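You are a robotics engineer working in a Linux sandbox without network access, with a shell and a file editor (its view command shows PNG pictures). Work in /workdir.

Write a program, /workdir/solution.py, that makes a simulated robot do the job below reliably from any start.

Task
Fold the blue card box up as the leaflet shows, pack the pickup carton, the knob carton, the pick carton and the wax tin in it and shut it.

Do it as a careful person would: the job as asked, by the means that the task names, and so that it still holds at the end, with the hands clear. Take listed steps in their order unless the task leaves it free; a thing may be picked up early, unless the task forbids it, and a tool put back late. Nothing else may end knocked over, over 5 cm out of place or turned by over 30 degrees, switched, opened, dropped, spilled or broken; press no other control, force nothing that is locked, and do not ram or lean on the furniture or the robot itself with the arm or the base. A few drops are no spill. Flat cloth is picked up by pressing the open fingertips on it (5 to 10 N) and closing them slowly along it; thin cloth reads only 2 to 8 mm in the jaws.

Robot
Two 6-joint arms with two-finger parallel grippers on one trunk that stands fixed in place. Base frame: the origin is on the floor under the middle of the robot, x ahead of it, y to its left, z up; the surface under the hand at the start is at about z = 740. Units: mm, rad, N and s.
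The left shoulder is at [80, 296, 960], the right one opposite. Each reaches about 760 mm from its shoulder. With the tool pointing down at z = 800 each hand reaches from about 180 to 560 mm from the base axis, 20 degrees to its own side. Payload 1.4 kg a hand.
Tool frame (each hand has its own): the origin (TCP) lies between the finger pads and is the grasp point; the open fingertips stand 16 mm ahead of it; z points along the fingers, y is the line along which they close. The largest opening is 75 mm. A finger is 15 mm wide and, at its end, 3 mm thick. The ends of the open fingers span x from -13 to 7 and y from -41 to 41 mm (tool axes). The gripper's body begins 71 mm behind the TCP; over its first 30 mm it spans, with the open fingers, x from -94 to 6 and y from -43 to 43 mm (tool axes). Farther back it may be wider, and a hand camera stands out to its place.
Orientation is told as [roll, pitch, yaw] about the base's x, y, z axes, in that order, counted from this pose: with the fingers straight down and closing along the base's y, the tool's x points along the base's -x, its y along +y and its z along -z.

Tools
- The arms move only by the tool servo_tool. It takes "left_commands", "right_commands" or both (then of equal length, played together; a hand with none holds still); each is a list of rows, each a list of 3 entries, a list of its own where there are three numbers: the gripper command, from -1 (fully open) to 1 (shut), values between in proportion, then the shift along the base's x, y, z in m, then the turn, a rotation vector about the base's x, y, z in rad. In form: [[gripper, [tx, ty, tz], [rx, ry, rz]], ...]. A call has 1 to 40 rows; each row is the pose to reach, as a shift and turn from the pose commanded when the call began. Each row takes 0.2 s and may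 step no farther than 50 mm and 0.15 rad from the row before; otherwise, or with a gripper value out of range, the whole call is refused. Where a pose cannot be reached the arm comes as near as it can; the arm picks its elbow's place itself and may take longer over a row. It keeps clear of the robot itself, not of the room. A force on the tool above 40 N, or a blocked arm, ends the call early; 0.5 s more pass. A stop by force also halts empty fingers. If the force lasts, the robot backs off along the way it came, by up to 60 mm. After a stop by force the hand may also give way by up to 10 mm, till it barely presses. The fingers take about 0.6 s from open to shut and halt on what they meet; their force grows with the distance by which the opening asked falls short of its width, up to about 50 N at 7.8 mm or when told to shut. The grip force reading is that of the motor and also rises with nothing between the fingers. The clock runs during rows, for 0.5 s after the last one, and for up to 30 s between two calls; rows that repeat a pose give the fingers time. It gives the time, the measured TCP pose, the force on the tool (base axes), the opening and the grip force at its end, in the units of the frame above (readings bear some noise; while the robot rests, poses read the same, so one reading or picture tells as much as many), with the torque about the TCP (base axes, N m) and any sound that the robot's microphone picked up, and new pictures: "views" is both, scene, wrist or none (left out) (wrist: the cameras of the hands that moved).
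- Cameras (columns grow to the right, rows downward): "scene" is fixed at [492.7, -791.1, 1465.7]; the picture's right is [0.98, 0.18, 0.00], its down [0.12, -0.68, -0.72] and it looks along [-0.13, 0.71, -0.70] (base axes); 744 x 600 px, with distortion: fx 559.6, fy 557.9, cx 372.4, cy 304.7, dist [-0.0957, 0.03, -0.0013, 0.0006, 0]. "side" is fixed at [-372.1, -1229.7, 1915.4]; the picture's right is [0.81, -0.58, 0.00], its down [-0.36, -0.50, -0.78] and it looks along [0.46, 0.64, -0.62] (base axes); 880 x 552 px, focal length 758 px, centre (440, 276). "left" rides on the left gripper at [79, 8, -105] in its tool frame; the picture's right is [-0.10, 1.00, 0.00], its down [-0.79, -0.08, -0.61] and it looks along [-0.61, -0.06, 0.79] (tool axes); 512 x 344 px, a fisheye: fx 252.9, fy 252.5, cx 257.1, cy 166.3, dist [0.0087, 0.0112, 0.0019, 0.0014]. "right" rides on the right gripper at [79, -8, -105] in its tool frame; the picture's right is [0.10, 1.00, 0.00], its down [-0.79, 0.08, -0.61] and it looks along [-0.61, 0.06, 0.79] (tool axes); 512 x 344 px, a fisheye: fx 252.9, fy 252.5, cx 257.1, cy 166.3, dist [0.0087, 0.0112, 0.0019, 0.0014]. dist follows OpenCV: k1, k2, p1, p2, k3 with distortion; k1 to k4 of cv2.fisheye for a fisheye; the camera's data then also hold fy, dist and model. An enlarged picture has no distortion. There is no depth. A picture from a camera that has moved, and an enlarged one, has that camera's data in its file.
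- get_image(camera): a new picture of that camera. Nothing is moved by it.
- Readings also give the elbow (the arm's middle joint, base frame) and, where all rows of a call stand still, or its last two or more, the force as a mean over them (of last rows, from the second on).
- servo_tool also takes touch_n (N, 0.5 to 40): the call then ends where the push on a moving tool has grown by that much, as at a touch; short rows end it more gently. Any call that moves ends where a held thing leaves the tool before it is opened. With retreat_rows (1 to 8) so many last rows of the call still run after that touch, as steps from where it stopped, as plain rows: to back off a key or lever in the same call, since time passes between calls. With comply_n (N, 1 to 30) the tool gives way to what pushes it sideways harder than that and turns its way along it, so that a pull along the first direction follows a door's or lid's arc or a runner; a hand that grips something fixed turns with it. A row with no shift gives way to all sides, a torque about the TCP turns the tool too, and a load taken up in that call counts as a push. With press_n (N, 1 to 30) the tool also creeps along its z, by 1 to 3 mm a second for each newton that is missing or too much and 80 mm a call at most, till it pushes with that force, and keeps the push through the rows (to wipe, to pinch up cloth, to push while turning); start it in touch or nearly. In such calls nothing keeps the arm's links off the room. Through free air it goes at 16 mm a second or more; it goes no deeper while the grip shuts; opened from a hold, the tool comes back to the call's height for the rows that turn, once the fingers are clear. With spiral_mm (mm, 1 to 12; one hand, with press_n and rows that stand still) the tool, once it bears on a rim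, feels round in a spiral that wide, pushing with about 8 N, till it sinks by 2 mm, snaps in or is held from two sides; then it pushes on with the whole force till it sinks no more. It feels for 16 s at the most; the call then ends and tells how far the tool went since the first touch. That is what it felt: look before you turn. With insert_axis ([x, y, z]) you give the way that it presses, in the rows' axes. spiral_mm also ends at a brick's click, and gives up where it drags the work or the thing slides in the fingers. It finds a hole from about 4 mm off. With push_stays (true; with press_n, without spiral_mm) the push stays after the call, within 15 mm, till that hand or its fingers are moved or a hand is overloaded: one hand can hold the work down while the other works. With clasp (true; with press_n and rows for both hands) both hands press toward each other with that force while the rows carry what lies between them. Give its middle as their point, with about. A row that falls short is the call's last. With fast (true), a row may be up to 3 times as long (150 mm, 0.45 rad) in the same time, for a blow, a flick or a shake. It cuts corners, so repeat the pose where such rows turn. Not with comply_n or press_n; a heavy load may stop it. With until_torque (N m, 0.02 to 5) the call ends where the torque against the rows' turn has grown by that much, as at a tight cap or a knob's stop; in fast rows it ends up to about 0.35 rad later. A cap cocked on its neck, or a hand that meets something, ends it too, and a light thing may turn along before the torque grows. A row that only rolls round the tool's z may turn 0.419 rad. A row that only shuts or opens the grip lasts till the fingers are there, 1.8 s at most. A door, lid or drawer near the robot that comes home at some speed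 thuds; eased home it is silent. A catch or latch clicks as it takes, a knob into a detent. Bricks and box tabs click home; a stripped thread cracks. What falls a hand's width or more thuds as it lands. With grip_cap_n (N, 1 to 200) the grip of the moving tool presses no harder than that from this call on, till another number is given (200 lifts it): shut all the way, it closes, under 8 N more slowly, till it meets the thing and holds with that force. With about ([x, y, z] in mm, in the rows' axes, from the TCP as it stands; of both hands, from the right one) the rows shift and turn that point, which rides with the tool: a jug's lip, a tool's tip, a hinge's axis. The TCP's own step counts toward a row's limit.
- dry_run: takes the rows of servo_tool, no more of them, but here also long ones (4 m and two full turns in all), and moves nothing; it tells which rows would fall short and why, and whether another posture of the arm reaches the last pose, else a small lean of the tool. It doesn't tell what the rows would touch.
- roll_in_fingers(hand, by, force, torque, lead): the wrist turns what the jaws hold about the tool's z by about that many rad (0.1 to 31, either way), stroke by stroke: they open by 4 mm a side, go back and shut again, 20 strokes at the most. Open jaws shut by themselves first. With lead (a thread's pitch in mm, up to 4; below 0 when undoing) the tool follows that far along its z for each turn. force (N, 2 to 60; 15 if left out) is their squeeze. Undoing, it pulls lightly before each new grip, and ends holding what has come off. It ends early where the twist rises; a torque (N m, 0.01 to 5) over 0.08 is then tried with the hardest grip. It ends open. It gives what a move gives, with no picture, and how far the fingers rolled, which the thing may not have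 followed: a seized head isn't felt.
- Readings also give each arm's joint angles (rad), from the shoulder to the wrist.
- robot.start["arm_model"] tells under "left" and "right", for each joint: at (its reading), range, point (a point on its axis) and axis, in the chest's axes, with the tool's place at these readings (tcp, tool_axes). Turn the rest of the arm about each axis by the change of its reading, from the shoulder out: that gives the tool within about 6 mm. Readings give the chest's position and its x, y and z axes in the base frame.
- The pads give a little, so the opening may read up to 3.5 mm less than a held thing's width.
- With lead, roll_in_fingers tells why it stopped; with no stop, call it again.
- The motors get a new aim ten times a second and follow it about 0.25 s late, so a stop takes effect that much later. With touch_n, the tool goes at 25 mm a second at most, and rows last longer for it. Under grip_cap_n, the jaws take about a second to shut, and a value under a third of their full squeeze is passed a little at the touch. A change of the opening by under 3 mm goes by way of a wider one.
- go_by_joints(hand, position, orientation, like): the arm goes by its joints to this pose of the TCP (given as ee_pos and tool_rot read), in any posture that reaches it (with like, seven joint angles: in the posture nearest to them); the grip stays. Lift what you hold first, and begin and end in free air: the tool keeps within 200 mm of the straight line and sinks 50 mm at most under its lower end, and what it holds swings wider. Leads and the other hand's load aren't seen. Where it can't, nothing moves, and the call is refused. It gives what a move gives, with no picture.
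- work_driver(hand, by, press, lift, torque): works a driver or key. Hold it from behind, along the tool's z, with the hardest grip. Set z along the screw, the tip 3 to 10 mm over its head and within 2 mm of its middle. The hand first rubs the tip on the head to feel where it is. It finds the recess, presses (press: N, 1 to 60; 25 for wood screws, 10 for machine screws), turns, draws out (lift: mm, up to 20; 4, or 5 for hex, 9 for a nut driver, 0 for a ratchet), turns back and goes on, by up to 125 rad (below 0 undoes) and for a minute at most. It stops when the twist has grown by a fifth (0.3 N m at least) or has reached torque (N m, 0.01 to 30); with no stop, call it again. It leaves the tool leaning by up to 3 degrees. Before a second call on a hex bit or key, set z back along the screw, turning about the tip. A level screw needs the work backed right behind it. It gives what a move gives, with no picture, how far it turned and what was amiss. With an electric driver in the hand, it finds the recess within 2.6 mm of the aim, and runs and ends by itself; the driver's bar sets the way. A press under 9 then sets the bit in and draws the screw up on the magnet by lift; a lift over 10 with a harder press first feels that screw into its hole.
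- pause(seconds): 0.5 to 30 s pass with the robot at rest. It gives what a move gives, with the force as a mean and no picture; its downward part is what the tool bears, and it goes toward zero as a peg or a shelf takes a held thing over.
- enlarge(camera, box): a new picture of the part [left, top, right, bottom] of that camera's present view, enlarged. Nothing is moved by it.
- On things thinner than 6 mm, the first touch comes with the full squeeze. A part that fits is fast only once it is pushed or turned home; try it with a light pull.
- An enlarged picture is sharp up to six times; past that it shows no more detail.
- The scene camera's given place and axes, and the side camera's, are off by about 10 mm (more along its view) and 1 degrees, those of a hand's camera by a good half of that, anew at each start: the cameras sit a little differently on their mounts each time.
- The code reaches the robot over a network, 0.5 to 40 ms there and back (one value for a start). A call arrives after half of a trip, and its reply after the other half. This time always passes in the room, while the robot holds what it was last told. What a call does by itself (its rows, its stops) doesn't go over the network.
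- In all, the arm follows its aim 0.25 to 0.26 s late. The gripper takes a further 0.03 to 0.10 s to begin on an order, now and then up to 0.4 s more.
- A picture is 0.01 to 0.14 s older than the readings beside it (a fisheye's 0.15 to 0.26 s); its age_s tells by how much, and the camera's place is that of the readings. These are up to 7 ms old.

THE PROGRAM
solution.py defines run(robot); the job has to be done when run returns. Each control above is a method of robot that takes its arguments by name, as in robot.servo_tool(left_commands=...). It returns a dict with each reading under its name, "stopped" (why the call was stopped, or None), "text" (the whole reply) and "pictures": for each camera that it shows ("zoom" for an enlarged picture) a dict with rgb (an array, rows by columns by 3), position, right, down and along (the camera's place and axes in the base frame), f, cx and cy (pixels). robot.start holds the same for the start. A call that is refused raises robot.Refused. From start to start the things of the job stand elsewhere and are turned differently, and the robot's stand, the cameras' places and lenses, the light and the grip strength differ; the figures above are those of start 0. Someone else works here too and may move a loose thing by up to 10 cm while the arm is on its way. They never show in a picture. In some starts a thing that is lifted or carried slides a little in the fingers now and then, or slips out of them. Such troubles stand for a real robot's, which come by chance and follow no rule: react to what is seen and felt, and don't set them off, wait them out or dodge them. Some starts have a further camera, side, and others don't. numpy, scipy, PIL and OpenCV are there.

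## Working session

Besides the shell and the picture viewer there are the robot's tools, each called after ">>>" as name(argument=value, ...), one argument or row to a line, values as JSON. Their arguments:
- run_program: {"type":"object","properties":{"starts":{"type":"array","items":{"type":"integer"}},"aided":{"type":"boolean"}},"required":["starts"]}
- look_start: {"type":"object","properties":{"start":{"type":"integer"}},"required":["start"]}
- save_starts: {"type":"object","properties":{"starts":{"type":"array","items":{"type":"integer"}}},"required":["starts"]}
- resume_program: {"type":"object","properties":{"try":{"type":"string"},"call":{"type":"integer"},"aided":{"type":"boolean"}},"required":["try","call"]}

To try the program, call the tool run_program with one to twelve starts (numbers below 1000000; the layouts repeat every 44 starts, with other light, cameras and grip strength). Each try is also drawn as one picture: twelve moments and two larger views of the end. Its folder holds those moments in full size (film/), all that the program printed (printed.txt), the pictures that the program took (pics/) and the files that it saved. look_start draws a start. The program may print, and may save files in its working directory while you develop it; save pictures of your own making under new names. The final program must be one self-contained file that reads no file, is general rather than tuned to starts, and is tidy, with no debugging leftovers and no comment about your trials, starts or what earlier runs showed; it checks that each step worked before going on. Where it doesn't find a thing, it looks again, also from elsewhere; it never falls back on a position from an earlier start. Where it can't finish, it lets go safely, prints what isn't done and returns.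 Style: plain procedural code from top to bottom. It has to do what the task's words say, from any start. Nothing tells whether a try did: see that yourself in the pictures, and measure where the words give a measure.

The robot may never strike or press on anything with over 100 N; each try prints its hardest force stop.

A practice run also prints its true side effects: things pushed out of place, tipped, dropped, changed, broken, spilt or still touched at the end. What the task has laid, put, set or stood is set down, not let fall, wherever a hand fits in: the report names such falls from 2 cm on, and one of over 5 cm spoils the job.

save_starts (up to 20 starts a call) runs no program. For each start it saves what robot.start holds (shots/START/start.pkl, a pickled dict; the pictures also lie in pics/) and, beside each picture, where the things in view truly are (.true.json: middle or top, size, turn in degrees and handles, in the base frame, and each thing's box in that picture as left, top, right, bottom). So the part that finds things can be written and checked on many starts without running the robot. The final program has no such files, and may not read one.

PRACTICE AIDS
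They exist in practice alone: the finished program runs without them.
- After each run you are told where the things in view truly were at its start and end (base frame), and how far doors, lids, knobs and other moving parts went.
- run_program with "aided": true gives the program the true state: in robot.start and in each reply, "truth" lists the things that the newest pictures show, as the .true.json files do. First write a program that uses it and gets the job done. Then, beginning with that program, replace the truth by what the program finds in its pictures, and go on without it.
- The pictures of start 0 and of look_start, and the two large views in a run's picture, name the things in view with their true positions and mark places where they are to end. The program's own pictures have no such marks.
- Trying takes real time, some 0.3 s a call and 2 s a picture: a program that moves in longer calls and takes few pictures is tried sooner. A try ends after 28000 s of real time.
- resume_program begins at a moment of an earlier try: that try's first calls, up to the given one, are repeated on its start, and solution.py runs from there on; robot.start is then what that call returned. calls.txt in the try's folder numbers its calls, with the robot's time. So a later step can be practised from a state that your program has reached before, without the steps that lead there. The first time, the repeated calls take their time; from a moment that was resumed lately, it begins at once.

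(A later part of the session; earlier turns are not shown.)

```bash
cd /workdir/dev; cat src/4_plan.py; sed -n 236,640p src/9_steps.py
```

```text
# ---------------------------------------------------------------- clearances

# Balls that cover an arm: link, centre in its axes, radius, and the finger that it rides on.
ARM_BALLS = [(0, 0, 0, z, 42, 0) for z in (160, 212, 264)]
ARM_BALLS += [(1, 60, 0, 60, 34, 0), (1, 131, 0, 55, 36, 0), (1, 190, 0, 60, 28, 0), (2, 4, 13, -2, 41, 0),
             (2, 1, -17, -1, 38, 0), (2, 71, 0, -79, 36, 0), (2, 67, 0, -48, 33, 0), (3, -10, 0, 2, 35, 0),
             (3, 0, 0, -26, 31, 0), (4, -44, 0, -110, 30, 0), (4, 86, 0, -124, 15, 0), (4, 41, 0, -116, 7, 0)]
ARM_BALLS += [(4, x, y, -80, 11, 0) for x in (-5, -45, -85) for y in (-35, 35)]
FINGER_BALLS = [(4, x, f * r, TIP[2] - d, r, f) for f in (-1, 1)
                for d, r, back in ((12, 3, 23), (28, 4.5, 37), (46, 6.5, 52), (62, 9, 72), (77, 12, 93))
                for x in np.linspace(7 - r, r - back, 3)]
BALLS = np.array(ARM_BALLS + FINGER_BALLS, float)
RADII = BALLS[:, 4]
BODY = len(ARM_BALLS)
PLATE = np.array([[-200, -500, 800], [160, 500, 860]])  # what the arms stand on
AMPLE = 22.0  # more clearance than this is no better

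CELL = 4.0  # of the table's map
MAP_CORNER = np.array([60.0, -780.0])
# The x of the table's near edge, and the distance to bulky things on a grid of double cells over the map.
room = {'near': 0.0, 'space': np.full((1, 1, 1), 99.0)}


def balls_at(hand, q, gap):
    parts = links(hand, q)
    centres = []
    for link in range(5):
        origin, R = parts[link]
        own = BALLS[BALLS[:, 0] == link]
        local = own[:, 1:4] + np.multiply.outer(np.multiply.outer(gap, own[:, 5]), [0, 0.5, 0])
        centres.append(origin[..., None, :] + local @ np.swapaxes(R, -1, -2))
    return np.concatenate(centres, -2)


def off_bulky(points):
    cells = np.moveaxis(points - np.r_[MAP_CORNER, TABLE], -1, 0) / (2 * CELL)
    return ndimage.map_coordinates(room['space'], cells, order=1, mode='nearest')


def off_room(balls):
    """Clearance from the table and the bulky things on it, to which the fingers may go nearer."""
    space = off_bulky(balls) - RADII
    return np.minimum(np.minimum(space, balls[..., 2] - TABLE - RADII)[..., :BODY].min(-1), space[..., BODY:].min(-1) + 4)


def off_stand(hand, q):
    """Clearance from the robot's own stand, which it keeps as if the fingers were open."""
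    balls = balls_at(hand, q, np.full(q.shape[:-1], 75))
    plate = norm(np.maximum(np.maximum(PLATE[0] - balls, balls - PLATE[1]), 0), axis=-1) - 6
    foot = np.hypot(np.hypot(balls[..., 0] - 60, np.abs(balls[..., 1]) - 300), np.maximum(balls[..., 2] - 970, 0)) - 68
    return (np.minimum(plate, foot) - RADII).min(-1) - caution['margin']


def off_panels(balls, states, names=FOLDS):
    """Clearance from those of the named panels that are raised in these states."""
    least = np.full(balls.shape[:-2], 99.0)
    for state, name in product(states, names):
        if outline(state, name)[:, 2].max() > TABLE + 8:
            R, t = frame(state, name)
            beyond = (balls - t) @ (R @ BOUNDS[name][0].T) - BOUNDS[name][1]
            gaps = np.hypot(np.maximum(beyond[..., :-2].max(-1), 0), beyond[..., -1] + HALF_CARD) - RADII
            least = np.minimum(least, gaps.min(-1) - HALF_CARD)
    return least


def off_arm(balls, others):
    """Clearance from the other arm in all of the given poses."""
    others = others.reshape(-1, len(BALLS), 3)
    flat = others.reshape(-1, 3)
    squares = (balls * balls).sum(-1)[..., None] + (flat * flat).sum(-1) - 2 * balls @ flat.T
    return ((np.sqrt(np.maximum(squares, 0)) - np.tile(RADII, len(others))).min(-1) - RADII).min(-1) - 4 - caution['margin']


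def off_limits(slack):
    """The joints' distance from their stops, as a clearance."""
    return 4 * deg(slack) - 8


def aims_for(hand, q, load):
    """The joint angles to ask for, so that the arm stands at q and exerts this load."""
    return q - arms[hand]['offset'] + joint_give(hand, q, load)


def off_robot(hand, q, aims):
    """Clearance from the stand and the joints' stops, of the arm and of its aims."""
    return np.min([off_limits(np.minimum(aims - JOINT_MIN, JOINT_MAX - aims).min(-1)) + 8,
                   off_stand(hand, q), off_stand(hand, aims)], 0)


def sweep(hand, way):
    """The arm's balls along a way, and its least clearance from the room and the robot itself."""
    q, slack = inverse(hand, np.array([w.p for w in way]), np.array([w.R for w in way]))
    balls = balls_at(hand, q, np.array([w.gap for w in way]))
    least = min(off_limits(slack).min(), off_room(balls).min())
    if least > -20:
        least = min(least, off_robot(hand, q, aims_for(hand, q, np.array([w.load for w in way]))).min())
    return balls, least


def claimed(hand, way):
    """The balls of the arm along a way, and of its aims where it pushes: the other arm must keep off both."""
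    q = np.array([joints_at(hand, w) for w in way])
    loads, gaps = np.array([w.load for w in way]), np.array([w.gap for w in way])
    pushing = norm(loads[:, :3], axis=1) > 3
    return balls_at(hand, np.vstack([q, aims_for(hand, q, loads)[pushing]]), np.r_[gaps, gaps[pushing]])


# ---------------------------------------------------------------- choosing hands and grasps

HOLD_POSES = [(lean, from_rotvec(rad(lean) * np.array([cos(toward), sin(toward), 0])) @ spin(2, rad(yaw)) @ DOWNWARD)
              for lean, toward in [(0, 0)] + list(product((15, 28, 40), range(0, 360, 30)))
              for yaw in range(-180, 180, 30)]
# Places to hold the box down: u, v and a cost.
ON_FLOOR = [(u, v, abs(u) / 30) for u in (-60, -30, 0, 30, 60) for v in (-50, -20, 15, 50)]
ON_FRONT = [(u, v, v / 12) for u in (-60, -20, 20, 60) for v in (110, 165)]
ON_LID = [(u, v, abs(u) / 30) for u in (-60, -30, 0, 30, 60) for v in (-155, -185, -220)]

Plan = namedtuple('Plan', 'score hand grasp balls hold')
NO_PLAN = Plan(-99, None, None, None, None)


def options(**choices):
    """All grasps that these choices give, the earlier choices being the preferred ones."""
    return [(1.5 * sum(rank for rank, _ in picks), {key: value for key, (_, value) in zip(choices, picks)})
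            for picks in product(*map(enumerate, choices.values()))]


def plan_hold(hand, states, spots, others):
    """The best way for this hand to press the box down, clear of the folding and the other arm."""
    spots = [s for s in spots if over_floor(states[0], s[0], s[1], 0)[0] > room['near'] + 25]
    if not spots:
        return -99, None
    tips = np.array([over_floor(states[0], u, v, 2 * HALF_CARD) for u, v, _ in spots])
    spot, pose = np.divmod(np.arange(len(spots) * len(HOLD_POSES)), len(HOLD_POSES))
    R = np.array([R for _, R in HOLD_POSES])[pose]
    cost = (np.array([lean for lean, _ in HOLD_POSES])[pose] / 12) ** 2 + np.array(spots)[spot, 2]
    q, slack = inverse(hand, tips[spot] - R @ TIP, R)
    usable = np.flatnonzero(off_limits(slack) > 0)
    best = (-99, None)
    for chunk in np.array_split(usable[np.argsort(cost[usable])], 1 + len(usable) // 150):
        if not len(chunk) or best[0] > AMPLE - cost[chunk[0]]:
            break
        balls = balls_at(hand, q[chunk], np.zeros(len(chunk)))
        aims = aims_for(hand, q[chunk], np.r_[-15 * UP, 0, 0, 0])
        least = np.min([off_limits(slack[chunk]), off_room(balls), off_robot(hand, q[chunk], aims), 1.5 * off_panels(balls, states)], 0)
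        for pose in (q[chunk], aims):
            fair = least > max(best[0], -15)
            if fair.any():
                least[fair] = np.minimum(least[fair], off_arm(balls_at(hand, pose[fair], np.zeros(fair.sum())), others) + 4 * (pose is aims))
        score = np.minimum(least, AMPLE) - cost[chunk] * np.clip(least / AMPLE, 0, 0.9)
        k = chunk[score.argmax()]
        if score.max() > best[0]:
            best = (score.max(), (spots[spot[k]][:2], R[k]))
    return best


def plan(box, make_way, grasps, touched=(), states=None, spots=None, off_more=None):
    """The best grasp for a move and, if spots are given, how the other hand holds the box.

    off_more gives a further clearance from the grasp and the arm's balls.
    """
    still = [name for name in FOLDS if name not in carried_by(touched)]
    rated = []
    for cost, grasp in grasps:
        balls, least = sweep(grasp['hand'], make_way(grasp))
        if least > -20:
            least = min(least, 1.5 * off_panels(balls, [box], still).min() + 6)
            if off_more:
                least = min(least, off_more(grasp, balls))
        score = min(least, AMPLE) - cost * np.clip(least / AMPLE, 0, 0.9)
        rated.append((score, grasp))
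    best = NO_PLAN
    for score, grasp in sorted(rated, key=lambda option: -option[0])[:10]:
        if best is not NO_PLAN and (score <= best.score or best.score > 12):
            break
        balls, hold = claimed(grasp['hand'], make_way(grasp)), None
        if spots is not None:
            held, hold = plan_hold(OTHER[grasp['hand']], states, spots, balls)
            score = min(score, held)
        if best is NO_PLAN or score > best.score:
            best = Plan(score, grasp['hand'], grasp, balls, hold)
    return best


def plan_lift(box, name):
    def on_table(grasp, _=None):
        return lift_way(box, name, grasp)[1].p[0] - room['near'] - 8 - 36 * (name in ('side-', 'wing-'))
    reach = {'wing': 12, 'inner': 18}.get(name.rstrip('+-'), 35)  # the inner wall has tabs farther out
    grasps = options(hand=('right', 'left'), flip=(1, -1), along=(0, -reach, reach), pitch=(3, -3))
    grasps = [option for option in grasps if on_table(option[1]) > -4]
    return plan(box, lambda grasp: lift_way(box, name, grasp), grasps, [name], off_more=on_table)


def fold_way(box, name, grasp, over):
    return (ear_way if 'ear' in name else push_way)(box, name, grasp, over)


def plan_fold(box, name, over):
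    if 'ear' in name:
        grasps = options(hand=('left', 'right'), yaw=(0, 180), lean=(20, 35), pitch=(0, -15, 15, -30, 30))
    else:
        reach = 15 if name.startswith('wing') else 45
        grasps = options(hand=('right', 'left'), flip=(1, -1), along=(0, -reach, reach), pitch=(0, -12, 12, -22, 22))
    if 'lid' in lineage(name):
        spots = ON_LID
    else:
        spots = ON_FLOOR + (ON_FRONT if name.startswith('side') and box['inner'] < 5 else [])

    def key_poses(grasp):
        before, swing, overbend, after = fold_way(box, name, grasp, over)
        return before + swing[3::3] + overbend + after[-1:]
    states = [{**box, name: angle} for angle in np.linspace(box[name], over, 5)]
    return plan(box, key_poses, grasps, [name], states, spots)


def plan_roll(box):
    def key_poses(grasp):
        return roll_way(box, grasp)[::2] + [astride_front(box, grasp, 19, 31, 12), astride_front(box, grasp, 70, 38)]
    states = [state for state, _ in roll_states(box)[::2]]
    return plan(box, key_poses, options(hand=('left',), pitch=(0, -6, 6)), ['front', 'side+', 'side-'], states,
                [spot for spot in ON_FLOOR if abs(spot[0]) < 40 and spot[1] < 0])


def plan_seat(box, mark):
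    grasps = options(hand=('left', 'right'), yaw=(90, -90, 55, -55, 125, -125), pitch=(0, -12, 12, -24))
    return plan(box, lambda grasp: seat_way(box, mark, grasp)[::3], grasps, ['side' + mark])


def standing_walls(box):
    return [name for name in ('front', 'side-', 'side+') if 70 < box[name] < 105]


def drag_point(box):
    return np.r_[point(box, 'floor', 0, -60)[:2], 0]


def plan_move(box, goal):
    """How to move the box: by a wall, or, while none stands, by pressing on it."""
    walls = standing_walls(box)
    if not walls:
        grasps = options(hand=('right', 'left'), yaw=(0, 30, -30, 60, -60), pitch=(0, -12, -24))
        return plan(box, lambda grasp: drag_way(drag_point(box), drag_point(goal), grasp), grasps)
    grasps = options(hand=('right', 'left'), wall=walls, flip=(1, -1), along=(0, -40, 40), pitch=(0, -15, 15, -28, 28))

    def key_poses(grasp):
        return [pinch_wall(state, grasp['wall'], grasp, height, 36) for state in (box, goal) for height in (25, 80)]
    if box['back'] > 25:
        grasps = sorted(grasps, key=lambda option: -min(12, off_panels(
            sweep(option[1]['hand'], key_poses(option[1])[:2])[0], [box], carried_by(['back'])).min()))[:60]
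    return plan(box, key_poses, grasps, FOLDS)


    del items[name]


# ---------------------------------------------------------------- placing the box

def displacement(a, b):
    return norm(outline(a, 'lid')[:2] - outline(b, 'lid')[:2], axis=1).mean() / 2 + \
        norm(outline(a, 'floor') - outline(b, 'floor'), axis=1).mean() / 2


def in_the_way(space):
    return [name for name, place in items.items() if on_map(space, item_outline(name, place)).min() < 20]


def choose_place(planner, station):
    """The cost and the state of the handiest place for the box at which the planner succeeds."""
    best = (planner(box).score, 0, dict(box))
    if best[0] > 2 * FAIR:
        return best[1:]
    home = {**box, **station}
    turns = np.arange(-30, 41, 10) + station['turn'] if standing_walls(box) else [box['turn']]
    places = [{**box, 'x': x, 'y': y, 'turn': turn} for x in station['x'] + np.arange(-30, 166, 15)
              for y in station['y'] + np.arange(-100, 76, 25) for turn in turns if x > room['near'] + 60]
    clutter, rated = room['clutter'] & (distance_to(footprint([box])) > 14), []
    for place in places:
        cost = displacement(place, box) / 200 + displacement(place, home) / 100
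        if displacement(place, box) > 10:
            space = distance_to(footprint(states_between(box, place, 3)))
            touched = np.count_nonzero(space[clutter] < 10)
            rated.append((cost + 0.6 * len(in_the_way(space)) + 2 * (touched > 0) + touched / 4, place))
    for count, (cost, place) in enumerate(sorted(rated, key=lambda option: option[0])[:900]):
        score = planner(place).score
        if score > best[0] and score > -4:
            best = max(best, (min(score, plan_move(box, place).score + 4), cost, place), key=lambda option: option[0])
        if best[0] > 9 or best[0] > FAIR + 2 and cost > best[1] + 0.7 or best[0] > 1 and count > 120:
            break
    return (best[1] if best[0] > 0 else 99), best[2]


def move_box(place):
    best = plan_move(box, place)
    hand, grasp = best.hand, best.grasp
    park(OTHER[hand])
    if 'wall' in grasp:
        def at(state, height, gap):
            return pinch_wall(state, grasp['wall'], grasp, height, gap)
        approach(hand, lambda: at(box, 85, 36))
        move(hand, at(box, 25, 36), step=15)
        settle(hand, 1.5)
        grip(hand, 0, 6)
        states = states_between(box, {**box, **{key: place[key] for key in LID_STATION}}, 5)
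        expect(15, {key: place[key] for key in LID_STATION})
        move(hand, *(at(state, 24, 0)._replace(load=np.r_[-UP, 0, 0, 0]) for state in states), step=14)
        settle(hand, 1.5)
        grip(hand, 36)
        move(hand, at(box, 95, 36))
    else:
        approach(hand, lambda: drag_way(drag_point(box), drag_point(place), grasp)[0])
        way = drag_way(drag_point(box), drag_point(place), grasp)
        expect(25, {key: place[key] for key in LID_STATION})
        move(hand, way[1])
        settle(hand, 2)
        move(hand, *way[2:5], step=4)
        move(hand, way[5], step=8)
        move(hand, *way[6:8], step=6)
        move(hand, way[8])
    look(hand)
    inspect()


def make_room(planner, station):
    """Gives the planner's plan, first moving the box and the spares near it if need be."""
    for attempt in range(5):
        inspect()
        place = choose_place(planner, station)[1]
        states = states_between(box, place, 4)
        stays = displacement(place, box) < 1
        for _ in range(8):
            blocking = in_the_way(distance_to(footprint(states)))
            if blocking:
                persist(put_aside, blocking[0], states)
        if not stays:
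            move_box(place)
        best = planner(box)
        if best.score > (-4 if stays or attempt else 0):
            return best
    raise Failure('the arms cannot get at the box')


# ---------------------------------------------------------------- folding

# The last closing steps of a lift: by how much the hand leans in, and which finger bears it.
PINCH = [(0, 0), (0, 0), (0, 0), (0, -0.3), (0.4, -0.6), (0.9, -0.8), (1.4, -1), (2, -1)]


def lift(name, hand, grasp):
    """Raises a flat panel a little: one finger on its hinge, the other against its edge, they roll inward."""
    width = PANELS[name].width
    steps = PINCH[max(0, int((width - 5 + 3.4 * len(PINCH) - 75) / 3.4 + 1)):]
    gap, out, lean, level = width - 5 + 3.4 * len(steps), width + 10, -2.6, 0.0

    def outer_at(up, down=0.0, bearing=0):
        return across_hinge(box, name, grasp, out, up + level, lean, gap, 1, (0, -down), bearing)

    def inner_at(out, up, lean, gap, force=(0, 0)):
        return across_hinge(box, name, grasp, out, up + level, lean, gap, -1, force)

    def true_lean():
        along = true_pose(hand).R[:, 2] @ hinge(box, name)[1]
        return deg(np.arctan2(along[1], -along[2]))
    approach(hand, lambda: outer_at(45))
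    move(hand, outer_at(6))
    settle(hand)
    move(hand, outer_at(-5), outer_at(-1.5, 11), step=4)
    level += true_pose(hand).p[2] - goal(hand).p[2] - 1
    move(hand, outer_at(-1.5, 16), step=4)
    level += true_pose(hand).p[2] - goal(hand).p[2]
    both_down = true_lean() + deg(3 / gap)
    expect_slide(3)
    expect(8, {name: box[name] + 5})
    for count, (rise, bearing) in enumerate(steps + steps[-1:]):
        if count == len(steps) and now[hand + '_finger_force'] > 6.5:
            break
        gap, out = gap - (3.4 if count < len(steps) else 3.1), max(out - 2.2, width)
        if rise:
            lean += np.clip(both_down - deg(3 / gap) + rise - true_lean(), -0.5, 1.2)
        move(hand, outer_at(-1.5, 16, bearing))
    pivot, top = width - opening(hand) - 3, LIFT_ROLL + 3 * (name in ('inner', 'flap'))
    way = []
    for angle in np.linspace(lean, top, 12):
        down = bearable(angle, 20)
        way.append(inner_at(pivot + 3 * cos(angle), 1.5 + 3 * sin(angle), angle, gap,
                            (-np.clip(10.3 - down * sin(angle), 0, 3), -down)))
    move(hand, *way, step=4)
    wait(2)
    expect(8, {name: 17 if now[hand + '_finger_force'] > 4 else 5})
    eased, gap = inner_at(pivot, 1.5, top, gap + 13, (0, -5)), min(75, width + 16)
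    move(hand, eased, inner_at(pivot - 2, 9, top, gap), step=5)
    move(hand, inner_at(pivot - 5, 55, top, gap))
    look(hand)


def plan_crease(state, name, over):
    """The plan for a lift, rated also by how well the panel can then be folded there."""
    best = plan_lift(state, name)
    if over and best.score > 0:
        return best._replace(score=min(best.score, plan_fold({**state, name: 17}, name, over).score + 2))
    return best


def crease(name, over, station, least=9):
    """Lifts a flat panel until a finger can get under its edge."""
    def once(tilt, least):
        inspect(name)
        if box[name] >= least:
            return
        best = make_room(lambda state: plan_crease(state, name, over), station)
        stand_aside(best)
        lift(name, best.hand, {**best.grasp, 'pitch': best.grasp['pitch'] * tilt})
        inspect(name)
    for tilt in (1, -1, 0, 2, 1, -1, 0):
        persist(once, tilt, least, tries=4)
    if box[name] < 7:
        raise Failure(f'the {name} does not come off the table')


def overbend(hand, name, grasp, over):
    """Pushes an upright panel on to `over` degrees, harder wherever it stalls."""
    origin, axes = hinge(box, name)

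    def reached():
        pose = true_pose(hand)
        _, out, up = (pose.p + pose.R @ (TIP + [0, grasp['flip'] * pose.gap / 2, 0]) - origin) @ axes
        up -= 8 * abs(sin(grasp['pitch']))
        return wrapped(deg(np.arctan2(up, out) + HALF_CARD / np.hypot(out, up)) - 90) + 90
    angle, added = np.clip(reached(), 80, over), 0.0
    for _ in range(16):
        aim = min(angle + 14, over + 2)
        move(hand, on_face(box, name, grasp, aim, 0.8, added, (aim - angle) / 2), step=8)
        before, angle = angle, max(reached(), 80)
        if angle > over - 3 or added > 14:
            return
        if angle - before < 0.4 * (aim - before):
            added += 1.7 if 'side' in name and angle > 125 else 0.8


def bend(name, over, station):
    """One hand holds the box down while the other bends a panel to `over` degrees."""
    best = make_room(lambda state: plan_fold(state, name, over), station)
    hand, holder, ear = best.hand, OTHER[best.hand], 'ear' in name
    (u, v), R = best.hold
    hold_down(holder, u, v, R, 14 if ear else 18)
    approach(hand, lambda: fold_way(box, name, best.grasp, over)[0][0])
    before, swing, _, after = fold_way(box, name, best.grasp, over)
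    if not ear:
        brace(holder, goal(holder).load[:3] + 2.5 * hinge(box, name)[1][:, 1])
    move(hand, *before)
    settle(hand, 1.5)
    expect(15, {name: 0.62 * (over - 9)})
    if ear:
        expect(5, {PANELS[name].parent: box[PANELS[name].parent]})
        move(hand, *swing, step=12)
        settle(hand, 0, 3)
    else:
        expect(15, {other: -20 for other in carried_by([name]) if 'ear' in other})  # the card under them bends the ears outward
        move(hand, *swing, step=7)
        overbend(hand, name, best.grasp, over)
    wait(3.5)
    move(hand, *after, step=15)
    let_go(holder)
    look(hand)
    inspect(name)


def fold(name, least, over, most, station):
    """Folds a panel until it stays at `least` degrees, overbending it to between `over` and `most` degrees."""
    before = -99
    for _ in range(6):
        persist(inspect, name)
        missed, before = box[name] < before + 3, box[name]
        if before >= least:
            return
        if 'ear' not in name:
            crease(name, over, station, 18 if missed else 9)
        persist(bend, name, over, station)
        if box[name] > least - 6 and over == most:
            return
        if box[name] > 0.75 * least:
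            over = min(most, over + max(5, (least + 4 - box[name]) / 0.62))
    if box[name] < least - 8:
        raise Failure(f'the {name} stays at {box[name]:.0f} degrees')


def fold_sides():
    def cost(name):
        return choose_place(lambda state: plan_crease(state, name, 157), FRONT_STATION)[0]
    for name in sorted(('side-', 'side+'), key=cost):
        fold(name, 86, 157, 164, FRONT_STATION)


def plan_front(state):
    """Rates a place for all the work at the front."""
    best = plan_roll({**state, 'inner': 15, 'front ear+': 85, 'front ear-': 85})
    for name in ('front ear+', 'front ear-'):
        if best.score > 0 and state[name] < 60:
            best = best._replace(score=min(best.score, plan_fold(state, name, 145).score))
    return best


def fold_front_ears():
    persist(make_room, plan_front, FRONT_STATION)
    crease('inner', None, FRONT_STATION)
    for mark in '+-':
        fold('front ear' + mark, 78, 145, 158, FRONT_STATION)


def seat(mark):
    """Sets a side wall upright, so that its ear is low enough for the front wall's top to pass."""
    best = plan_seat(box, mark)
    if best.score > 0:
        stand_aside(best)
        approach(best.hand, lambda: seat_way(box, mark, best.grasp)[0])
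        way = seat_way(box, mark, best.grasp)
        move(best.hand, way[1])
        settle(best.hand, 1.5, 1)
        expect(3, {'side' + mark: 88})
        move(best.hand, *way[2:4], way[3], step=4)
        move(best.hand, *way[4:], step=15)


def roll_front():
    """Raises the front wall and turns the inner wall down over the ears. Tells whether its tabs caught."""
    inspect('front', 'inner')
    if box['front'] < 10:
        crease('inner', None, FRONT_STATION, 7)
    best = make_room(plan_front, FRONT_STATION)
    if box['front'] < 10:
        for mark in '+-':
            seat(mark)
    (u, v), R = best.hold
    grasp = best.grasp
    hold_down('right', u, v, R, 14)
    approach('left', lambda: shifted(roll_way(box, grasp)[0], 10 * frame(box)[0][:, 1] + 40 * UP))
    way, ahead = roll_way(box, grasp), frame(box)[0][:, 1]
    move('left', shifted(way[0], 10 * ahead))
    settle('left', 2, 1)
    expect(20, {'front': 70, 'inner': 60})
    expect(2, {'top': 55})
    move('left', *way[:7], step=10)
    brace('right', 3 * ahead - 18 * UP)
    for pose in way[7:]:
        move('left', pose, step=10)
    move('left', astride_front(box, grasp, 26, 32, 9), step=5)
    for down in (12, 16, 20):
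        move('left', astride_front(box, grasp, 18, 32, down), step=4)
        if true_pose('left').p[2] < goal('left').p[2] + 6:
            break
    let_go('right')
    move('right', shifted(goal('right'), 60 * UP - 90 * ahead))
    caught = squeeze_front(grasp) or squeeze_front(grasp)
    grip('left', 75, 4)
    move('left', shifted(goal('left'), 75 * UP))
    return caught


def squeeze_front(grasp):
    """Squeezes the doubled wall and strokes it downward. Tells whether the inner wall then stays."""
    move('left', *(astride_front(box, grasp, 17, gap, down) for gap, down in ((26, 8), (21, 5), (14, 2))), step=3)
    grip('left', 0, 5)
    grip('left', 7.5)
    move('left', astride_front(box, grasp, 10, 7.5, 18), astride_front(box, grasp, 4, 7.5, 24), step=3)
    grip('left', 11)
    grip('left', 0, 4)
    for gap in (7, 12):
        grip('left', gap)
        wait(0.5)
    move('left', astride_front(box, grasp, 4, 12), step=3)
    return now['left_finger_force'] < 2.5 and opening('left') < 13.5


def press_front(u):
    """Presses on the doubled front wall, so that its tabs go into their slots."""
    def at(height, down=0.0):
        return fingertip(over_floor(box, u, 77, height), leaning(box, 0, -3), 0, -down * UP)
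    approach('left', lambda: at(95))
    move('left', at(63))
    settle('left')
    move('left', at(52), step=4)
    for down in (15, 27):
        move('left', at(54, down), step=4)
    move('left', at(56), step=8)
    move('left', at(95))


def lock_front():
    link['clicks'] = 0
    for _ in range(4):
        if persist(roll_front):
            expect(2, {'front': 90, 'top': 80, 'inner': 100, 'front ear+': 90, 'front ear-': 90, 'side+': 90, 'side-': 90})
            for u in (0, 45, -45):
                if u == 0 or link['clicks'] < 2:
                    persist(press_front, u)
            if link['clicks']:
                locked.extend(('front', 'top', 'inner', 'front ear+', 'front ear-', 'side+', 'side-'))
                expect(1, dict.fromkeys(locked, 90))
                return
    raise Failure('the tabs do not hold')


def fold_back_ears():
    for mark in '+-':
        fold('back ear' + mark, 83, 150, 162, LID_STATION)


def fold_lid_edges():
    for mark in '+-':
        fold('wing' + mark, 89, 164, 170, LID_STATION)
    fold('flap', 52, 103, 115, LID_STATION)


# ---------------------------------------------------------------- packing and shutting

def plan_lid(state):
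    """Rates a place for the work with the lid, for which the arms have little room."""
    off = [abs(state['x'] - LID_STATION['x']), abs(state['y'] - LID_STATION['y']) - 28,
           2.5 * abs(state['turn'] - LID_STATION['turn'])]
    return NO_PLAN._replace(score=16 - max(off))


def swing_back():
    """Swings the back wall up by the flap, far enough for it to stay off the table."""
    make_room(plan_lid, LID_STATION)
    hold_down('left', 0, 10, leaning(box, 0, 0, 28), 15)

    def raised_to(angle):
        return {**box, 'back': angle, 'lid': angle / 12, 'flap': box['flap'] + 8 - angle / 4}
    approach('right', lambda: pinch_flap(raised_to(box['back'] + 3), 30, 75))
    angles = np.linspace(box['back'] + 3, 58, 11)
    move('right', pinch_flap(raised_to(angles[0]), 30), step=15)
    settle('right', 1.5)
    grip('right', 0, 5)
    up = [pinch_flap(raised_to(angle), 0, force=1.2) for angle in angles[1:]]
    down = [{**box, 'back': angle, 'lid': 1} for angle in (48, 40, 32, 24)]
    expect(8, {'back': 18})
    expect(4, {'lid': 1, 'flap': box['flap']})
    move('right', *up, step=12)
    move('right', *(pinch_flap(state, 0) for state in down), step=12)
    grip('right', 30)
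    move('right', pinch_flap(down[-1], 30, 75))
    let_go('left')
    look('right')
    inspect('back')


def raise_back():
    for _ in range(3):
        persist(swing_back)
        if box['back'] > 11:
            return
    raise Failure('the back wall does not stay up')


def pack_all():
    for name in ITEMS:
        persist(pack, name, tries=7)
```

```bash
cd /workdir/dev; cat src/2_box.py src/3_ways.py src/8_look.py
```

```text
# ---------------------------------------------------------------- the box
# Blank coordinates (u, v, w) start at the floor's middle: v runs toward the front wall, w up.
# '+' marks the side that is farther from the robot. A box state is a dict of the floor's
# x, y and turn, and of each panel's fold angle.

HALF_CARD = 1.5
Panel = namedtuple('Panel', 'parent hinge outward width outline')


def mirrored(half):
    return half + [(-u, v) for u, v in half[::-1]]


def make_panels():
    panels = {
        'floor': (None, (0, 0), (0, 1), 0, mirrored([(101.5, -81.4), (101.5, 81.4)])),
        'front': ('floor', (0, 81.4), (0, 1), 53.1, mirrored([(101.5, 81.4), (101.5, 134.5)])),
        'top': ('front', (0, 134.5), (0, 1), 6.6, mirrored([(98.5, 134.5), (98.5, 141.1)])),
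        'inner': ('top', (0, 141.1), (0, 1), 50.9, mirrored([(98.5, 141.1), (96.5, 192)])),
        'back': ('floor', (0, -81.4), (0, -1), 53.1, mirrored([(101.5, -134.5), (101.5, -81.4)])),
        'lid': ('back', (0, -134.5), (0, -1), 153, mirrored([(97.1, -287.5), (97.1, -134.5)])),
        'flap': ('lid', (0, -287.5), (0, -1), 44.5, mirrored([(81, -332), (92, -287.5)]))}
    for s, mark in ((1, '+'), (-1, '-')):
        for name, parent, (u, v), (du, dv), width, outline in (
                ('side', 'floor', (101.5, 0), (1, 0), 53.5,
                 [(101.5, -78.2), (155, -78.2), (155, 78.2), (101.5, 78.2)]),
                ('front ear', 'side' + mark, (128, 78.2), (0, 1), 59.3,
                 [(103.5, 78.2), (153.5, 78.2), (153.5, 118), (143, 137.5), (103.5, 137.5)]),
                ('back ear', 'side' + mark, (128, -78.2), (0, -1), 59.3,
                 [(104.5, -137.5), (143, -137.5), (153.5, -118), (153.5, -78.2), (104.5, -78.2)]),
                ('wing', 'lid', (97.1, -222), (1, 0), 45.9,
                 [(97.1, -280), (143, -262), (143, -187), (131, -166), (117, -151), (105, -142),
                  (97.1, -139.5)])):
            panels[name + mark] = (parent, (s * u, v), (s * du, dv), width, [(s * a, b) for a, b in outline][::s])
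    return {name: Panel(*entry[:4], np.array(entry[4], float)) for name, entry in panels.items()}


PANELS = make_panels()
FOLDS = list(PANELS)[1:]
LID_FOLDS = ['back', 'lid', 'flap']
RIDGE = -287.5  # v of the crease between the lid and its flap


def hinge_axes(name):
    """In blank coordinates: along the hinge, outward over the panel, and up."""
    du, dv = PANELS[name].outward
    return np.array([[dv, du, 0], [-du, dv, 0], [0, 0, 1.0]])


def frame(box, name='floor'):
    """Rotation and shift that take a panel's blank coordinates to the base frame."""
    if name == 'floor':
        return spin(2, rad(box['turn'])), np.array([box['x'], box['y'], TABLE + HALF_CARD])
    R, t = frame(box, PANELS[name].parent)
    if not box[name]:
        return R, t
    axes, pivot = hinge_axes(name), np.r_[PANELS[name].hinge, 0]
    fold = axes @ spin(0, rad(box[name])) @ axes.T
    return R @ fold, t + R @ (pivot - fold @ pivot)


def point(box, name, u, v, w=0.0):
    R, t = frame(box, name)
    return R @ [u, v, w] + t


def over_floor(box, u, v, height):
    return point(box, 'floor', u, v, height - HALF_CARD)


def hinge(box, name):
    """Middle of a panel's hinge and the axes that the panel has when it is unfolded."""
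    R, t = frame(box, PANELS[name].parent)
    return R @ np.r_[PANELS[name].hinge, 0] + t, R @ hinge_axes(name)


def outline(box, name):
    R, t = frame(box, name)
    return PANELS[name].outline @ R[:, :2].T + t


def lineage(name):
    """The folds that move this panel."""
    return [] if name == 'floor' else [name] + lineage(PANELS[name].parent)


def carried_by(names):
    return [other for other in FOLDS if set(names) & set(lineage(other))]


def bounds(name):
    """Outward normals and offsets of the planes that bound a panel, its two faces last."""
    corners = PANELS[name].outline
    edges = np.roll(corners, -1, 0) - corners
    normals = np.c_[edges[:, 1], -edges[:, 0], np.zeros(len(edges))] / norm(edges, axis=1)[:, None]
    return np.vstack([normals, UP, -UP]), np.r_[(normals[:, :2] * corners).sum(1), HALF_CARD, HALF_CARD]


BOUNDS = {name: bounds(name) for name in PANELS}


def states_between(a, b, count):
    return [{k: a[k] + (b[k] - a[k]) * s for k in a} for s in np.linspace(0, 1, count + 1)[1:]]


def leaning(box, yaw=0, lean_u=0, lean_v=0):
    """A downward tool, turned by yaw from the box's axes, its top leaning toward +u and +v."""
    return frame(box)[0] @ from_rotvec(rad([-lean_v, lean_u, 0])) @ spin(2, rad(yaw)) @ DOWNWARD


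# ---------------------------------------------------------------- the moves, as way points
# A fold's way has four parts: coming near, the swing, the overbend, and leaving.

# The outline of the shut, wedge-shaped fingers in the tool's axes.
WEDGE = np.array([(x, y * (3.5 + 0.18 * d), TIP[2] - d)
                  for d in range(0, 46, 3) for x in (7, -3, -13 - 0.84 * d) for y in (-1, 1)])
SIDEWAYS_LIMIT = 8.0  # the side load that the soft wrist bears well


def bearable(lean, force):
    """The part of a downward force that a leaning tool can bear."""
    return min(force, SIDEWAYS_LIMIT / max(0.1, sin(lean)))


def across_hinge(box, name, grasp, out, up, lean, gap, finger, force=(0, 0), bearing=None):
    """A way point with the fingers closing across a hinge, in that hinge's axes.

    finger 1 is the outer one, -1 the inner one; a positive lean tips the hand inward;
    the force is given as (outward, up).
    """
    origin, axes = hinge(box, name)
    flip = grasp['flip']
    R = axes @ spin(0, rad(lean)) @ spin(1, rad(grasp['pitch'])) @ spin(2, np.pi * (flip < 0)) @ DOWNWARD
    return fingertip(origin + axes @ [grasp['along'], out, up], R, gap, axes @ np.r_[0, force],
                     finger * flip, None if bearing is None else bearing * flip)


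def against(box, name, u, v, R, force=0.0, clear=0.0, within=None, drag=0.0, face=-1):
    """Shut fingers against a panel's outer (-1) or inner (1) face, their tip over (u, v)."""
    Q, t = frame(box, name)
    wedge = (WEDGE - TIP) @ R.T @ Q + [u, v, 0]
    depth = (-face * wedge[within(wedge) if within else slice(None), 2]).max()
    return fingertip(Q @ [u, v, face * (HALF_CARD + clear + depth)] + t, R, 0, Q @ [0, drag, -face * force])


def lift_way(box, name, grasp):
    """The poses that bound a lift: astride the flat panel, and rolled inward."""
    width = PANELS[name].width
    return [across_hinge(box, name, grasp, width + 10, 45, 0, 75, 1),
            across_hinge(box, name, grasp, width + 10, -1, -3, 72, 1, (0, -15), 0),
            across_hinge(box, name, grasp, 3, 3, 18, width, -1, (-3, -19)),
            across_hinge(box, name, grasp, 3, 3, LIFT_ROLL, width, -1, (-3, -13)),
            across_hinge(box, name, grasp, 0, 55, LIFT_ROLL, width + 16, -1)]


LIFT_ROLL = 37


def crease_moment(name, angle):
    """What it takes (N mm) to bend a crease this far for the first time."""
    return {'side': 4.5, 'wing': 3.4, 'flap': 2.6}[name.rstrip('+-')] * (0.38 * angle + 5.6)


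def on_face(box, name, grasp, angle, effort=1.0, added=0.0, lagging=0.0):
    """The outer finger on a panel that is bent past upright, pushing about square to it."""
    r = PANELS[name].width - np.interp(angle, (90, 120), (15, 12))
    force, facing = effort * crease_moment(name, angle) / r + added, angle - lagging + np.interp(angle, (100, 135), (0, 10))
    up = r * sin(angle) - HALF_CARD * cos(angle) + 8 * abs(sin(grasp['pitch']))  # the fingertip's lower corner leads
    return across_hinge(box, name, grasp, r * cos(angle) + HALF_CARD * sin(angle), up, 0, 30, 1,
                        (-force * sin(facing), force * cos(facing)))


def push_way(box, name, grasp, over):
    """The outer finger takes a raised panel's edge and bends it over to `over` degrees."""
    width, start = PANELS[name].width, np.clip(box[name], 3, 88)
    overlap = np.clip(width * sin(start) - 2, 4, 13)

    def at(angle, effort=1.0, clear=0.0, up=0.0):
        c, s, early = cos(angle), sin(angle), np.interp(angle, (30, 75), (1, 0))
        force = effort * crease_moment(name, min(angle, (angle - start + 4.4) / 0.38)) / width
        high = width * s - HALF_CARD * c - np.interp(angle, (75, 90), (overlap, overlap + 2)) + 8 * abs(sin(grasp['pitch']))
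        return across_hinge(box, name, grasp, width * c + HALF_CARD * s + clear, high + up, np.interp(angle, (60, 90), (-8, 0)),
                            np.interp(angle, (25, 80), (width + 14, 30)), 1,
                            (-5 * effort * early - 1.3 * force * (1 - early), 0.5 * force * early))

    rest = 0.62 * (over - 9) - 12
    return ([at(start, 0, 9, 50), at(start, 0, 9, 4)],
            [at(start, 0, 8), at(start, 0), at(start, 0.5)] + [at(a) for a in np.linspace(start, 88, 11)],
            [on_face(box, name, grasp, a, 1, 5 * (a > 130 and 'side' in name)) for a in np.linspace(88, over, 4)[1:]],
            [on_face(box, name, grasp, a, 0) for a in np.linspace(over, 90, 5)[1:]] + [at(rest, 0), at(rest, 0, 4, 50)])


def ear_way(box, name, grasp, over):
    """The shut fingers swing an ear round its upright hinge to `over` degrees."""
    s, end = (1 if name.endswith('+') else -1), PANELS[name].outward[1]

    def at(angle, effort=1.0, clear=0.0, height=28.0):
        R = leaning(box, grasp['yaw'] + s * end * (max(angle, 55) - 90), grasp['pitch'], end * grasp['lean'])
        return against({**box, name: angle}, name, s * (101.5 + height), end * 121.2, R,
                       effort * (0.0163 * angle + 0.3), clear, lambda wedge: s * wedge[:, 0] < 156)

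    before, after = at(box[name], 0, 12), at(over - 55, 0, 6, 20)
    return ([shifted(before, 60 * UP), before],
            [at(a, height=np.interp(a, (70, 135), (32, 16))) for a in np.linspace(box[name], over, 13)],
            [],
            [at(a, 0, height=18) for a in np.linspace(over, over - 55, 5)[1:]] + [after, shifted(after, 65 * UP)])


def seat_way(box, mark, grasp):
    """The shut fingers press on a folded front ear's top edge, which sets its side wall upright."""
    side, u = 'side' + mark, 153.5 if mark == '+' else -153.5
    return [fingertip(point({**box, side: angle}, 'front ear' + mark, u, 106) + above * UP,
                      leaning(box, grasp['yaw'], grasp['pitch']), 0, -down * UP)
            for angle, above, down in ((box[side], 45, 0), (box[side], 9, 0), (box[side], -2, 2), (91, -2, 8), (88, 4, 0), (88, 45, 0))]


# Rolling the front over: the angles of the front wall, its top and the inner wall's added
# bend; the hand's lean and opening; the forces across and along the inner wall; and how far
# from its hinge the finger bears.
ROLL = np.array([(0, 0, 0, 28, 0, 0, 0, 48), (20, 7, 12, 28, 0, 2, 0, 40), (45, 8, 14, 28, 0, 3, 0, 36),
                 (70, 8, 14, 28, 0, 3.5, 0, 28), (89, 10, 16, 28, 60, 6, 1, 17), (90, 30, 18, 25, 60, 10, 3.5, 18),
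                 (90, 60, 18, 18, 56, 10, 3.5, 22), (90, 80, 20, 8, 46, 10, 3, 26)], float)


def roll_states(box):
    rows = [[np.interp(x, range(len(ROLL)), column) for column in ROLL.T] for x in np.arange(0, 7.1, 0.5)]
    bend = min(box['inner'], 20)
    return [({**box, 'front': row[0], 'top': row[1], 'inner': bend + row[2]}, row[3:]) for row in rows]


def roll_way(box, grasp):
    """The fingers raise the front wall by the inner wall and turn that down over the ears."""
    way = []
    for state, (lean, gap, across, along, r) in roll_states(box):
        R = leaning(box, 0, grasp['pitch'], lean)
        if state['front'] < 89:
            tip = against(state, 'inner', 0, 141.1 + r, R, within=lambda wedge: wedge[:, 1] < 192.5).p + R @ TIP
        else:
            tip = point(state, 'inner', 0, 141.1 + r, -HALF_CARD)
        way.append(fingertip(tip, R, gap, frame(state, 'inner')[0] @ [0, along, across], -1))
    return way


def astride_front(box, grasp, height, gap, force=0.0):
    """The fingers on both sides of the doubled front wall."""
    return fingertip(point(box, 'floor', 0, 82.9, height), leaning(box, 0, grasp['pitch']), gap, -force * UP, 1, -1)


def pinch_wall(box, name, grasp, height, gap):
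    thick = name == 'front'
    return across_hinge(box, name, grasp, -3.3 * thick, height, 0, gap, 0)


def pinch_flap(box, gap, r=22.0, force=0.0):
    """The fingers on both sides of the flap, coming from its edge."""
    Q, t = frame(box, 'flap')
    R = np.c_[np.cross(Q[:, 2], Q[:, 1]), Q[:, 2], Q[:, 1]]
    return fingertip(Q @ [-40, RIDGE - r, 0] + t, R, gap, force * frame(box, 'lid')[0][:, 2])


def behind_lid(box, force=0.0, clear=0.0):
    """The shut fingers behind the lid, just under its ridge."""
    slope = box['back'] + box['lid']
    lean = np.interp(slope, (10, 60, 125, 156), (28, 22, 22, 34))
    R, ahead = leaning(box, 0, 0, -lean), frame(box)[0][:, 1]
    if slope + lean < 100:
        tip = point(box, 'lid', -35, RIDGE) + 20 * R[:, 2] - (9 + clear) * R[:, 1]
    else:
        tip = point(box, 'lid', -35, RIDGE + 20, -HALF_CARD - clear - 3.5 * abs(sin(slope + lean)))
    return fingertip(tip, R, 0, force * (frame(box, 'lid')[0][:, 2] + np.interp(slope, (20, 70), (1.2, 0)) * ahead))


def astride_ridge(box, on_lid=0.0, on_flap=0.0, lean=None, gap=None, above=0.0, clear=0.0):
    """One fingertip on the lid and, unless lean and gap are given, the other on the flap."""
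    inner = point(box, 'lid', 45, RIDGE + 25, -HALF_CARD - above)
    span = (point(box, 'flap', 45, RIDGE - 31, -HALF_CARD - clear) - inner) @ frame(box)[0]
    gap = norm(span) if gap is None else gap
    R = leaning(box, 0, 0, deg(np.arctan2(-span[2], span[1])) if lean is None else lean)
    way = fingertip(inner, R, gap, on_lid * frame(box, 'lid')[0][:, 2], -1)
    return way._replace(load=way.load + fingertip(inner, R, gap, on_flap * frame(box, 'flap')[0][:, 2], 1).load)


def standing(place, height, grasp, gap, force=(0, 0, 0), roll=0):
    """The fingertips level but for a roll, their lowest corner this high over a place (x, y, turn)."""
    R = spin(2, rad(place[2] + grasp['yaw'])) @ spin(0, rad(roll)) @ spin(1, rad(grasp['pitch'])) @ DOWNWARD
    return fingertip(np.r_[place[:2], TABLE + height + 10 * abs(sin(grasp['pitch']))], R, gap, force)


def astride_item(place, height, grasp, gap):
    """The fingers on both sides of a spare, at the grasp's offset from its middle."""
    offset = spin(2, rad(place[2] + grasp['yaw'])) @ [grasp['ahead'], grasp['aside'], 0]
    return standing(place + offset, height + grasp['width'] / 2 * abs(sin(grasp['roll'])), grasp, gap, roll=grasp['roll'])


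def drag_way(start, end, grasp):
    """The open fingertips press on the flat card and slide it over the table."""
    down = -10 * UP
    pull = down + np.r_[3.6 * (end - start)[:2] / norm((end - start)[:2]), 0]
    return [standing(place, height, grasp, 60, force) for place, height, force in (
        (start, 58, 0 * UP), (start, 10, 0 * UP), (start, -4, 0 * UP), (start, -2, down), (start, -2, pull),
        (end, -2, pull), (end, -2, down), (end, 3, 0 * UP), (end, 58, 0 * UP))]


def behind_box(box, height, down=0.0, ahead=0.0):
    """The shut fingers on the table behind the back wall, as a stop for the box."""
    return fingertip(over_floor(box, 10, -88.5 - 0.16 * max(height, 0), height), leaning(box, 0, 0, -9), 0,
                     frame(box)[0] @ [0, ahead, -down])


# ---------------------------------------------------------------- looking

def viewpoint(target, height, yaw=0, pitch=0, roll=0, gap=75):
    """The pose whose camera, this high over the target, has it in the free half of its picture."""
    R = spin(2, rad(yaw)) @ spin(1, rad(pitch)) @ spin(0, rad(roll)) @ DOWNWARD
    ray = R @ [-sin(20), 0, cos(20)]
    return Way(target + ray * height / ray[2] - R @ [79, 0, -105], R, gap)


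def raised_folds():
    """The folds that are bent and free to move."""
    return [name for name in FOLDS if abs(box[name]) > 8 and name not in locked + ['top']]


def study_afresh(shot):
    """Studies a picture again, as if the angles of the raised panels in it were not known."""
    cov, shown = belief['cov'].copy(), edges_in_view(shot, belief['mean']).panel
    doubted = {name: box[name] for name in raised_folds() if list(PANELS).index(name) in shown and doubt(name) <= 6}
    expect(12, doubted)
    if doubted and study(shot):
        return True
    belief['cov'] = cov
    return False


def look(hand):
    """Takes a picture and learns from it. Gives it, and whether it bore the belief out."""
    shot = take_shot(hand)
    fits = study(shot) or study_afresh(shot)
    if fits:
        set_offset(hand, rad(belief['mean'][OFFSETS[hand]] + belief['mean'][POSTURE[hand]]))
    return shot, fits


def view_gain(hand, view, wanted):
    """How much of the wanted numbers' doubt a picture from this pose should take away."""
    q = joints_at(hand, view) - arms[hand]['offset']
    shot = masked(Shot(hand, q, view.gap, balls_of(OTHER[hand])))
    edges = edges_in_view(shot, belief['mean'])
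    if edges.weight.sum() < 25:
        return 0
    slopes, cov = edge_slopes(shot, belief['mean'], edges), belief['cov'].copy()
    cov[POSTURE[hand]] = cov[:, POSTURE[hand]] = 0
    cov[POSTURE[hand], POSTURE[hand]] = 0.3 ** 2
    after = np.linalg.inv(np.linalg.inv(cov) + slopes.T * edges.weight @ slopes / 3 ** 2)
    return np.log(cov.diagonal()[wanted] / after.diagonal()[wanted]).sum()


def best_view(hands, targets, wanted):
    """Of some free poses drawn by lot, the one that tells most about the wanted numbers."""
    lots, rated = link['lots'], []
    for _ in range(600):
        hand, target = hands[lots.integers(len(hands))], targets[lots.integers(len(targets))]
        view = viewpoint(target, *lots.uniform([200, -100, -30, -35], [330, 100, 20, 35]), goal(hand).gap)
        balls, least = sweep(hand, [view])
        if (least > 15 and (balls[0, :, 2] - RADII).min() > 825 and off_panels(balls, [box])[0] > 20
                and off_arm(balls, balls_of(OTHER[hand]))[0] > 15 and (view.p + view.R @ lenses[hand]['at'])[0] > 200):
            far = np.abs(joints_at(hand, view) - joints_at(hand, goal(hand))).max()
            crossed = SIDE[hand] * (view.p[1] - goal(OTHER[hand]).p[1]) < 0
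            rated.append((view_gain(hand, view, wanted) / (1 + 0.12 * far + 2 * crossed), hand, view))
            if len(rated) == 30:
                break
    if not rated:
        raise Failure('no free view of the box')
    return max(rated, key=lambda option: option[0])[1:]


def inspect(*names):
    """Looks at the box from elsewhere until its place and these folds are known."""
    misses = 0
    for _ in range(8):
        unknown = [name for name in names if doubt(name) > 3.5]
        if not unknown and doubt('x') < 7:
            return
        hand, view = best_view([hand for hand in SIDE if arms[hand]['hold'] is None and not carrying(hand)],
                               [outline(box, name).mean(0) for name in ['floor'] + unknown],
                               [STATE_KEYS.index(key) for key in unknown or ('x', 'y', 'turn')])
        travel(hand, view)
        if not look(hand)[1]:
            misses += 1
            expect_slide(20)
            if misses % 2 == 0:
                expect(12, {name: box[name] for name in raised_folds()})
    if doubt('x') >= 7:
        raise Failure('the box cannot be made out')
    expect(3, {name: box[name] for name in names if doubt(name) > 3.5})  # hidden from all sides, so as it should be


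def approach(hand, first):
    """Goes to a move's first way point, as first() gives it, and makes sure of the box from there or from elsewhere."""
    planned = first()
    travel(hand, planned)
    fits = look(hand)[1]
    if not fits:
        expect_slide(20)
        inspect()
    far, turned = apart(planned, first())
    if far > 30 or turned > 0.25:
        raise Setback('the box has been moved')
    if not fits:
        travel(hand, first())
        look(hand)


def view_of(hand, x, y, height, yaw):
    """A reachable pose that shows this place of the table past the robot's stand."""
    def rating(view):
        passing = x + ((view.p + view.R @ lenses[hand]['at'])[0] - x) * (PLATE[1, 2] - TABLE) / height
        balls, least = sweep(hand, [view])
        return min(least, 12, passing - PLATE[1, 0] - 20, off_panels(balls, [box])[0] - 8)
    return max((viewpoint(np.array([x, y, TABLE]), height, yaw * share, pitch)
                for share in (1, 0.5, 0) for pitch in (0, -12, 10, 22, -24, -36)), key=rating)


def sight(name):
    """Finds a spare afresh: where it was last seen, or else anywhere on the table."""
    last = [(*items[name][:2], height, yaw) for height, yaw in ((235, 0), (290, -45))] if name in items else []
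    for view in last + [(x, y, 290, yaw) for yaw in (25, -35) for y in (150, -50, 320) for x in (300, 560)]:
        travel('left', view_of('left', *view))
        rating, place = find_item(look('left')[0], name)
        if rating > 0.7:
            items[name] = place
            return
    raise Failure(f'the {name} cannot be found')


def survey():
    """Finds the box, calibrates both arms on it, and maps the table."""
    shots = []
    for hand, places in (('right', ((330, -500), (540, -350), (340, -190), (250, -300), (430, -100))),
                         ('left', ((290, 200), (590, 170), (440, 0), (250, 50), (380, 320)))):
        park(OTHER[hand])
        for count, (x, y) in enumerate(places, 1):
            travel(hand, view_of(hand, x, y, 340, 0))
            shots.append(take_shot(hand))
            if count >= 3 and calibrate_mount(shots[-count:]):
                break
    shots = sorted(map(masked, shots), key=lambda shot: -np.count_nonzero((shot.blue > 0.5) & shot.seen))
    for shot in shots:
        study(shot)
    inspect()
    for hand in ('left', 'right'):
        park(OTHER[hand])
        for _ in range(3):
            travel(*best_view([hand], [over_floor(box, 0, v, 0) for v in (100, -50, -220)], OFFSETS[hand]))
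            shots.append(look(hand)[0])
    for hand in SIDE:
        redraw(POSTURE[hand], 0, 0.3)
    map_table(shots)
    for name in ITEMS:
        rating, place = max((find_item(shot, name) for shot in shots), key=lambda found: found[0])
        if rating > 0.75:
            items[name] = place
        else:
            sight(name)
    unmap_items()
    map_space()
```

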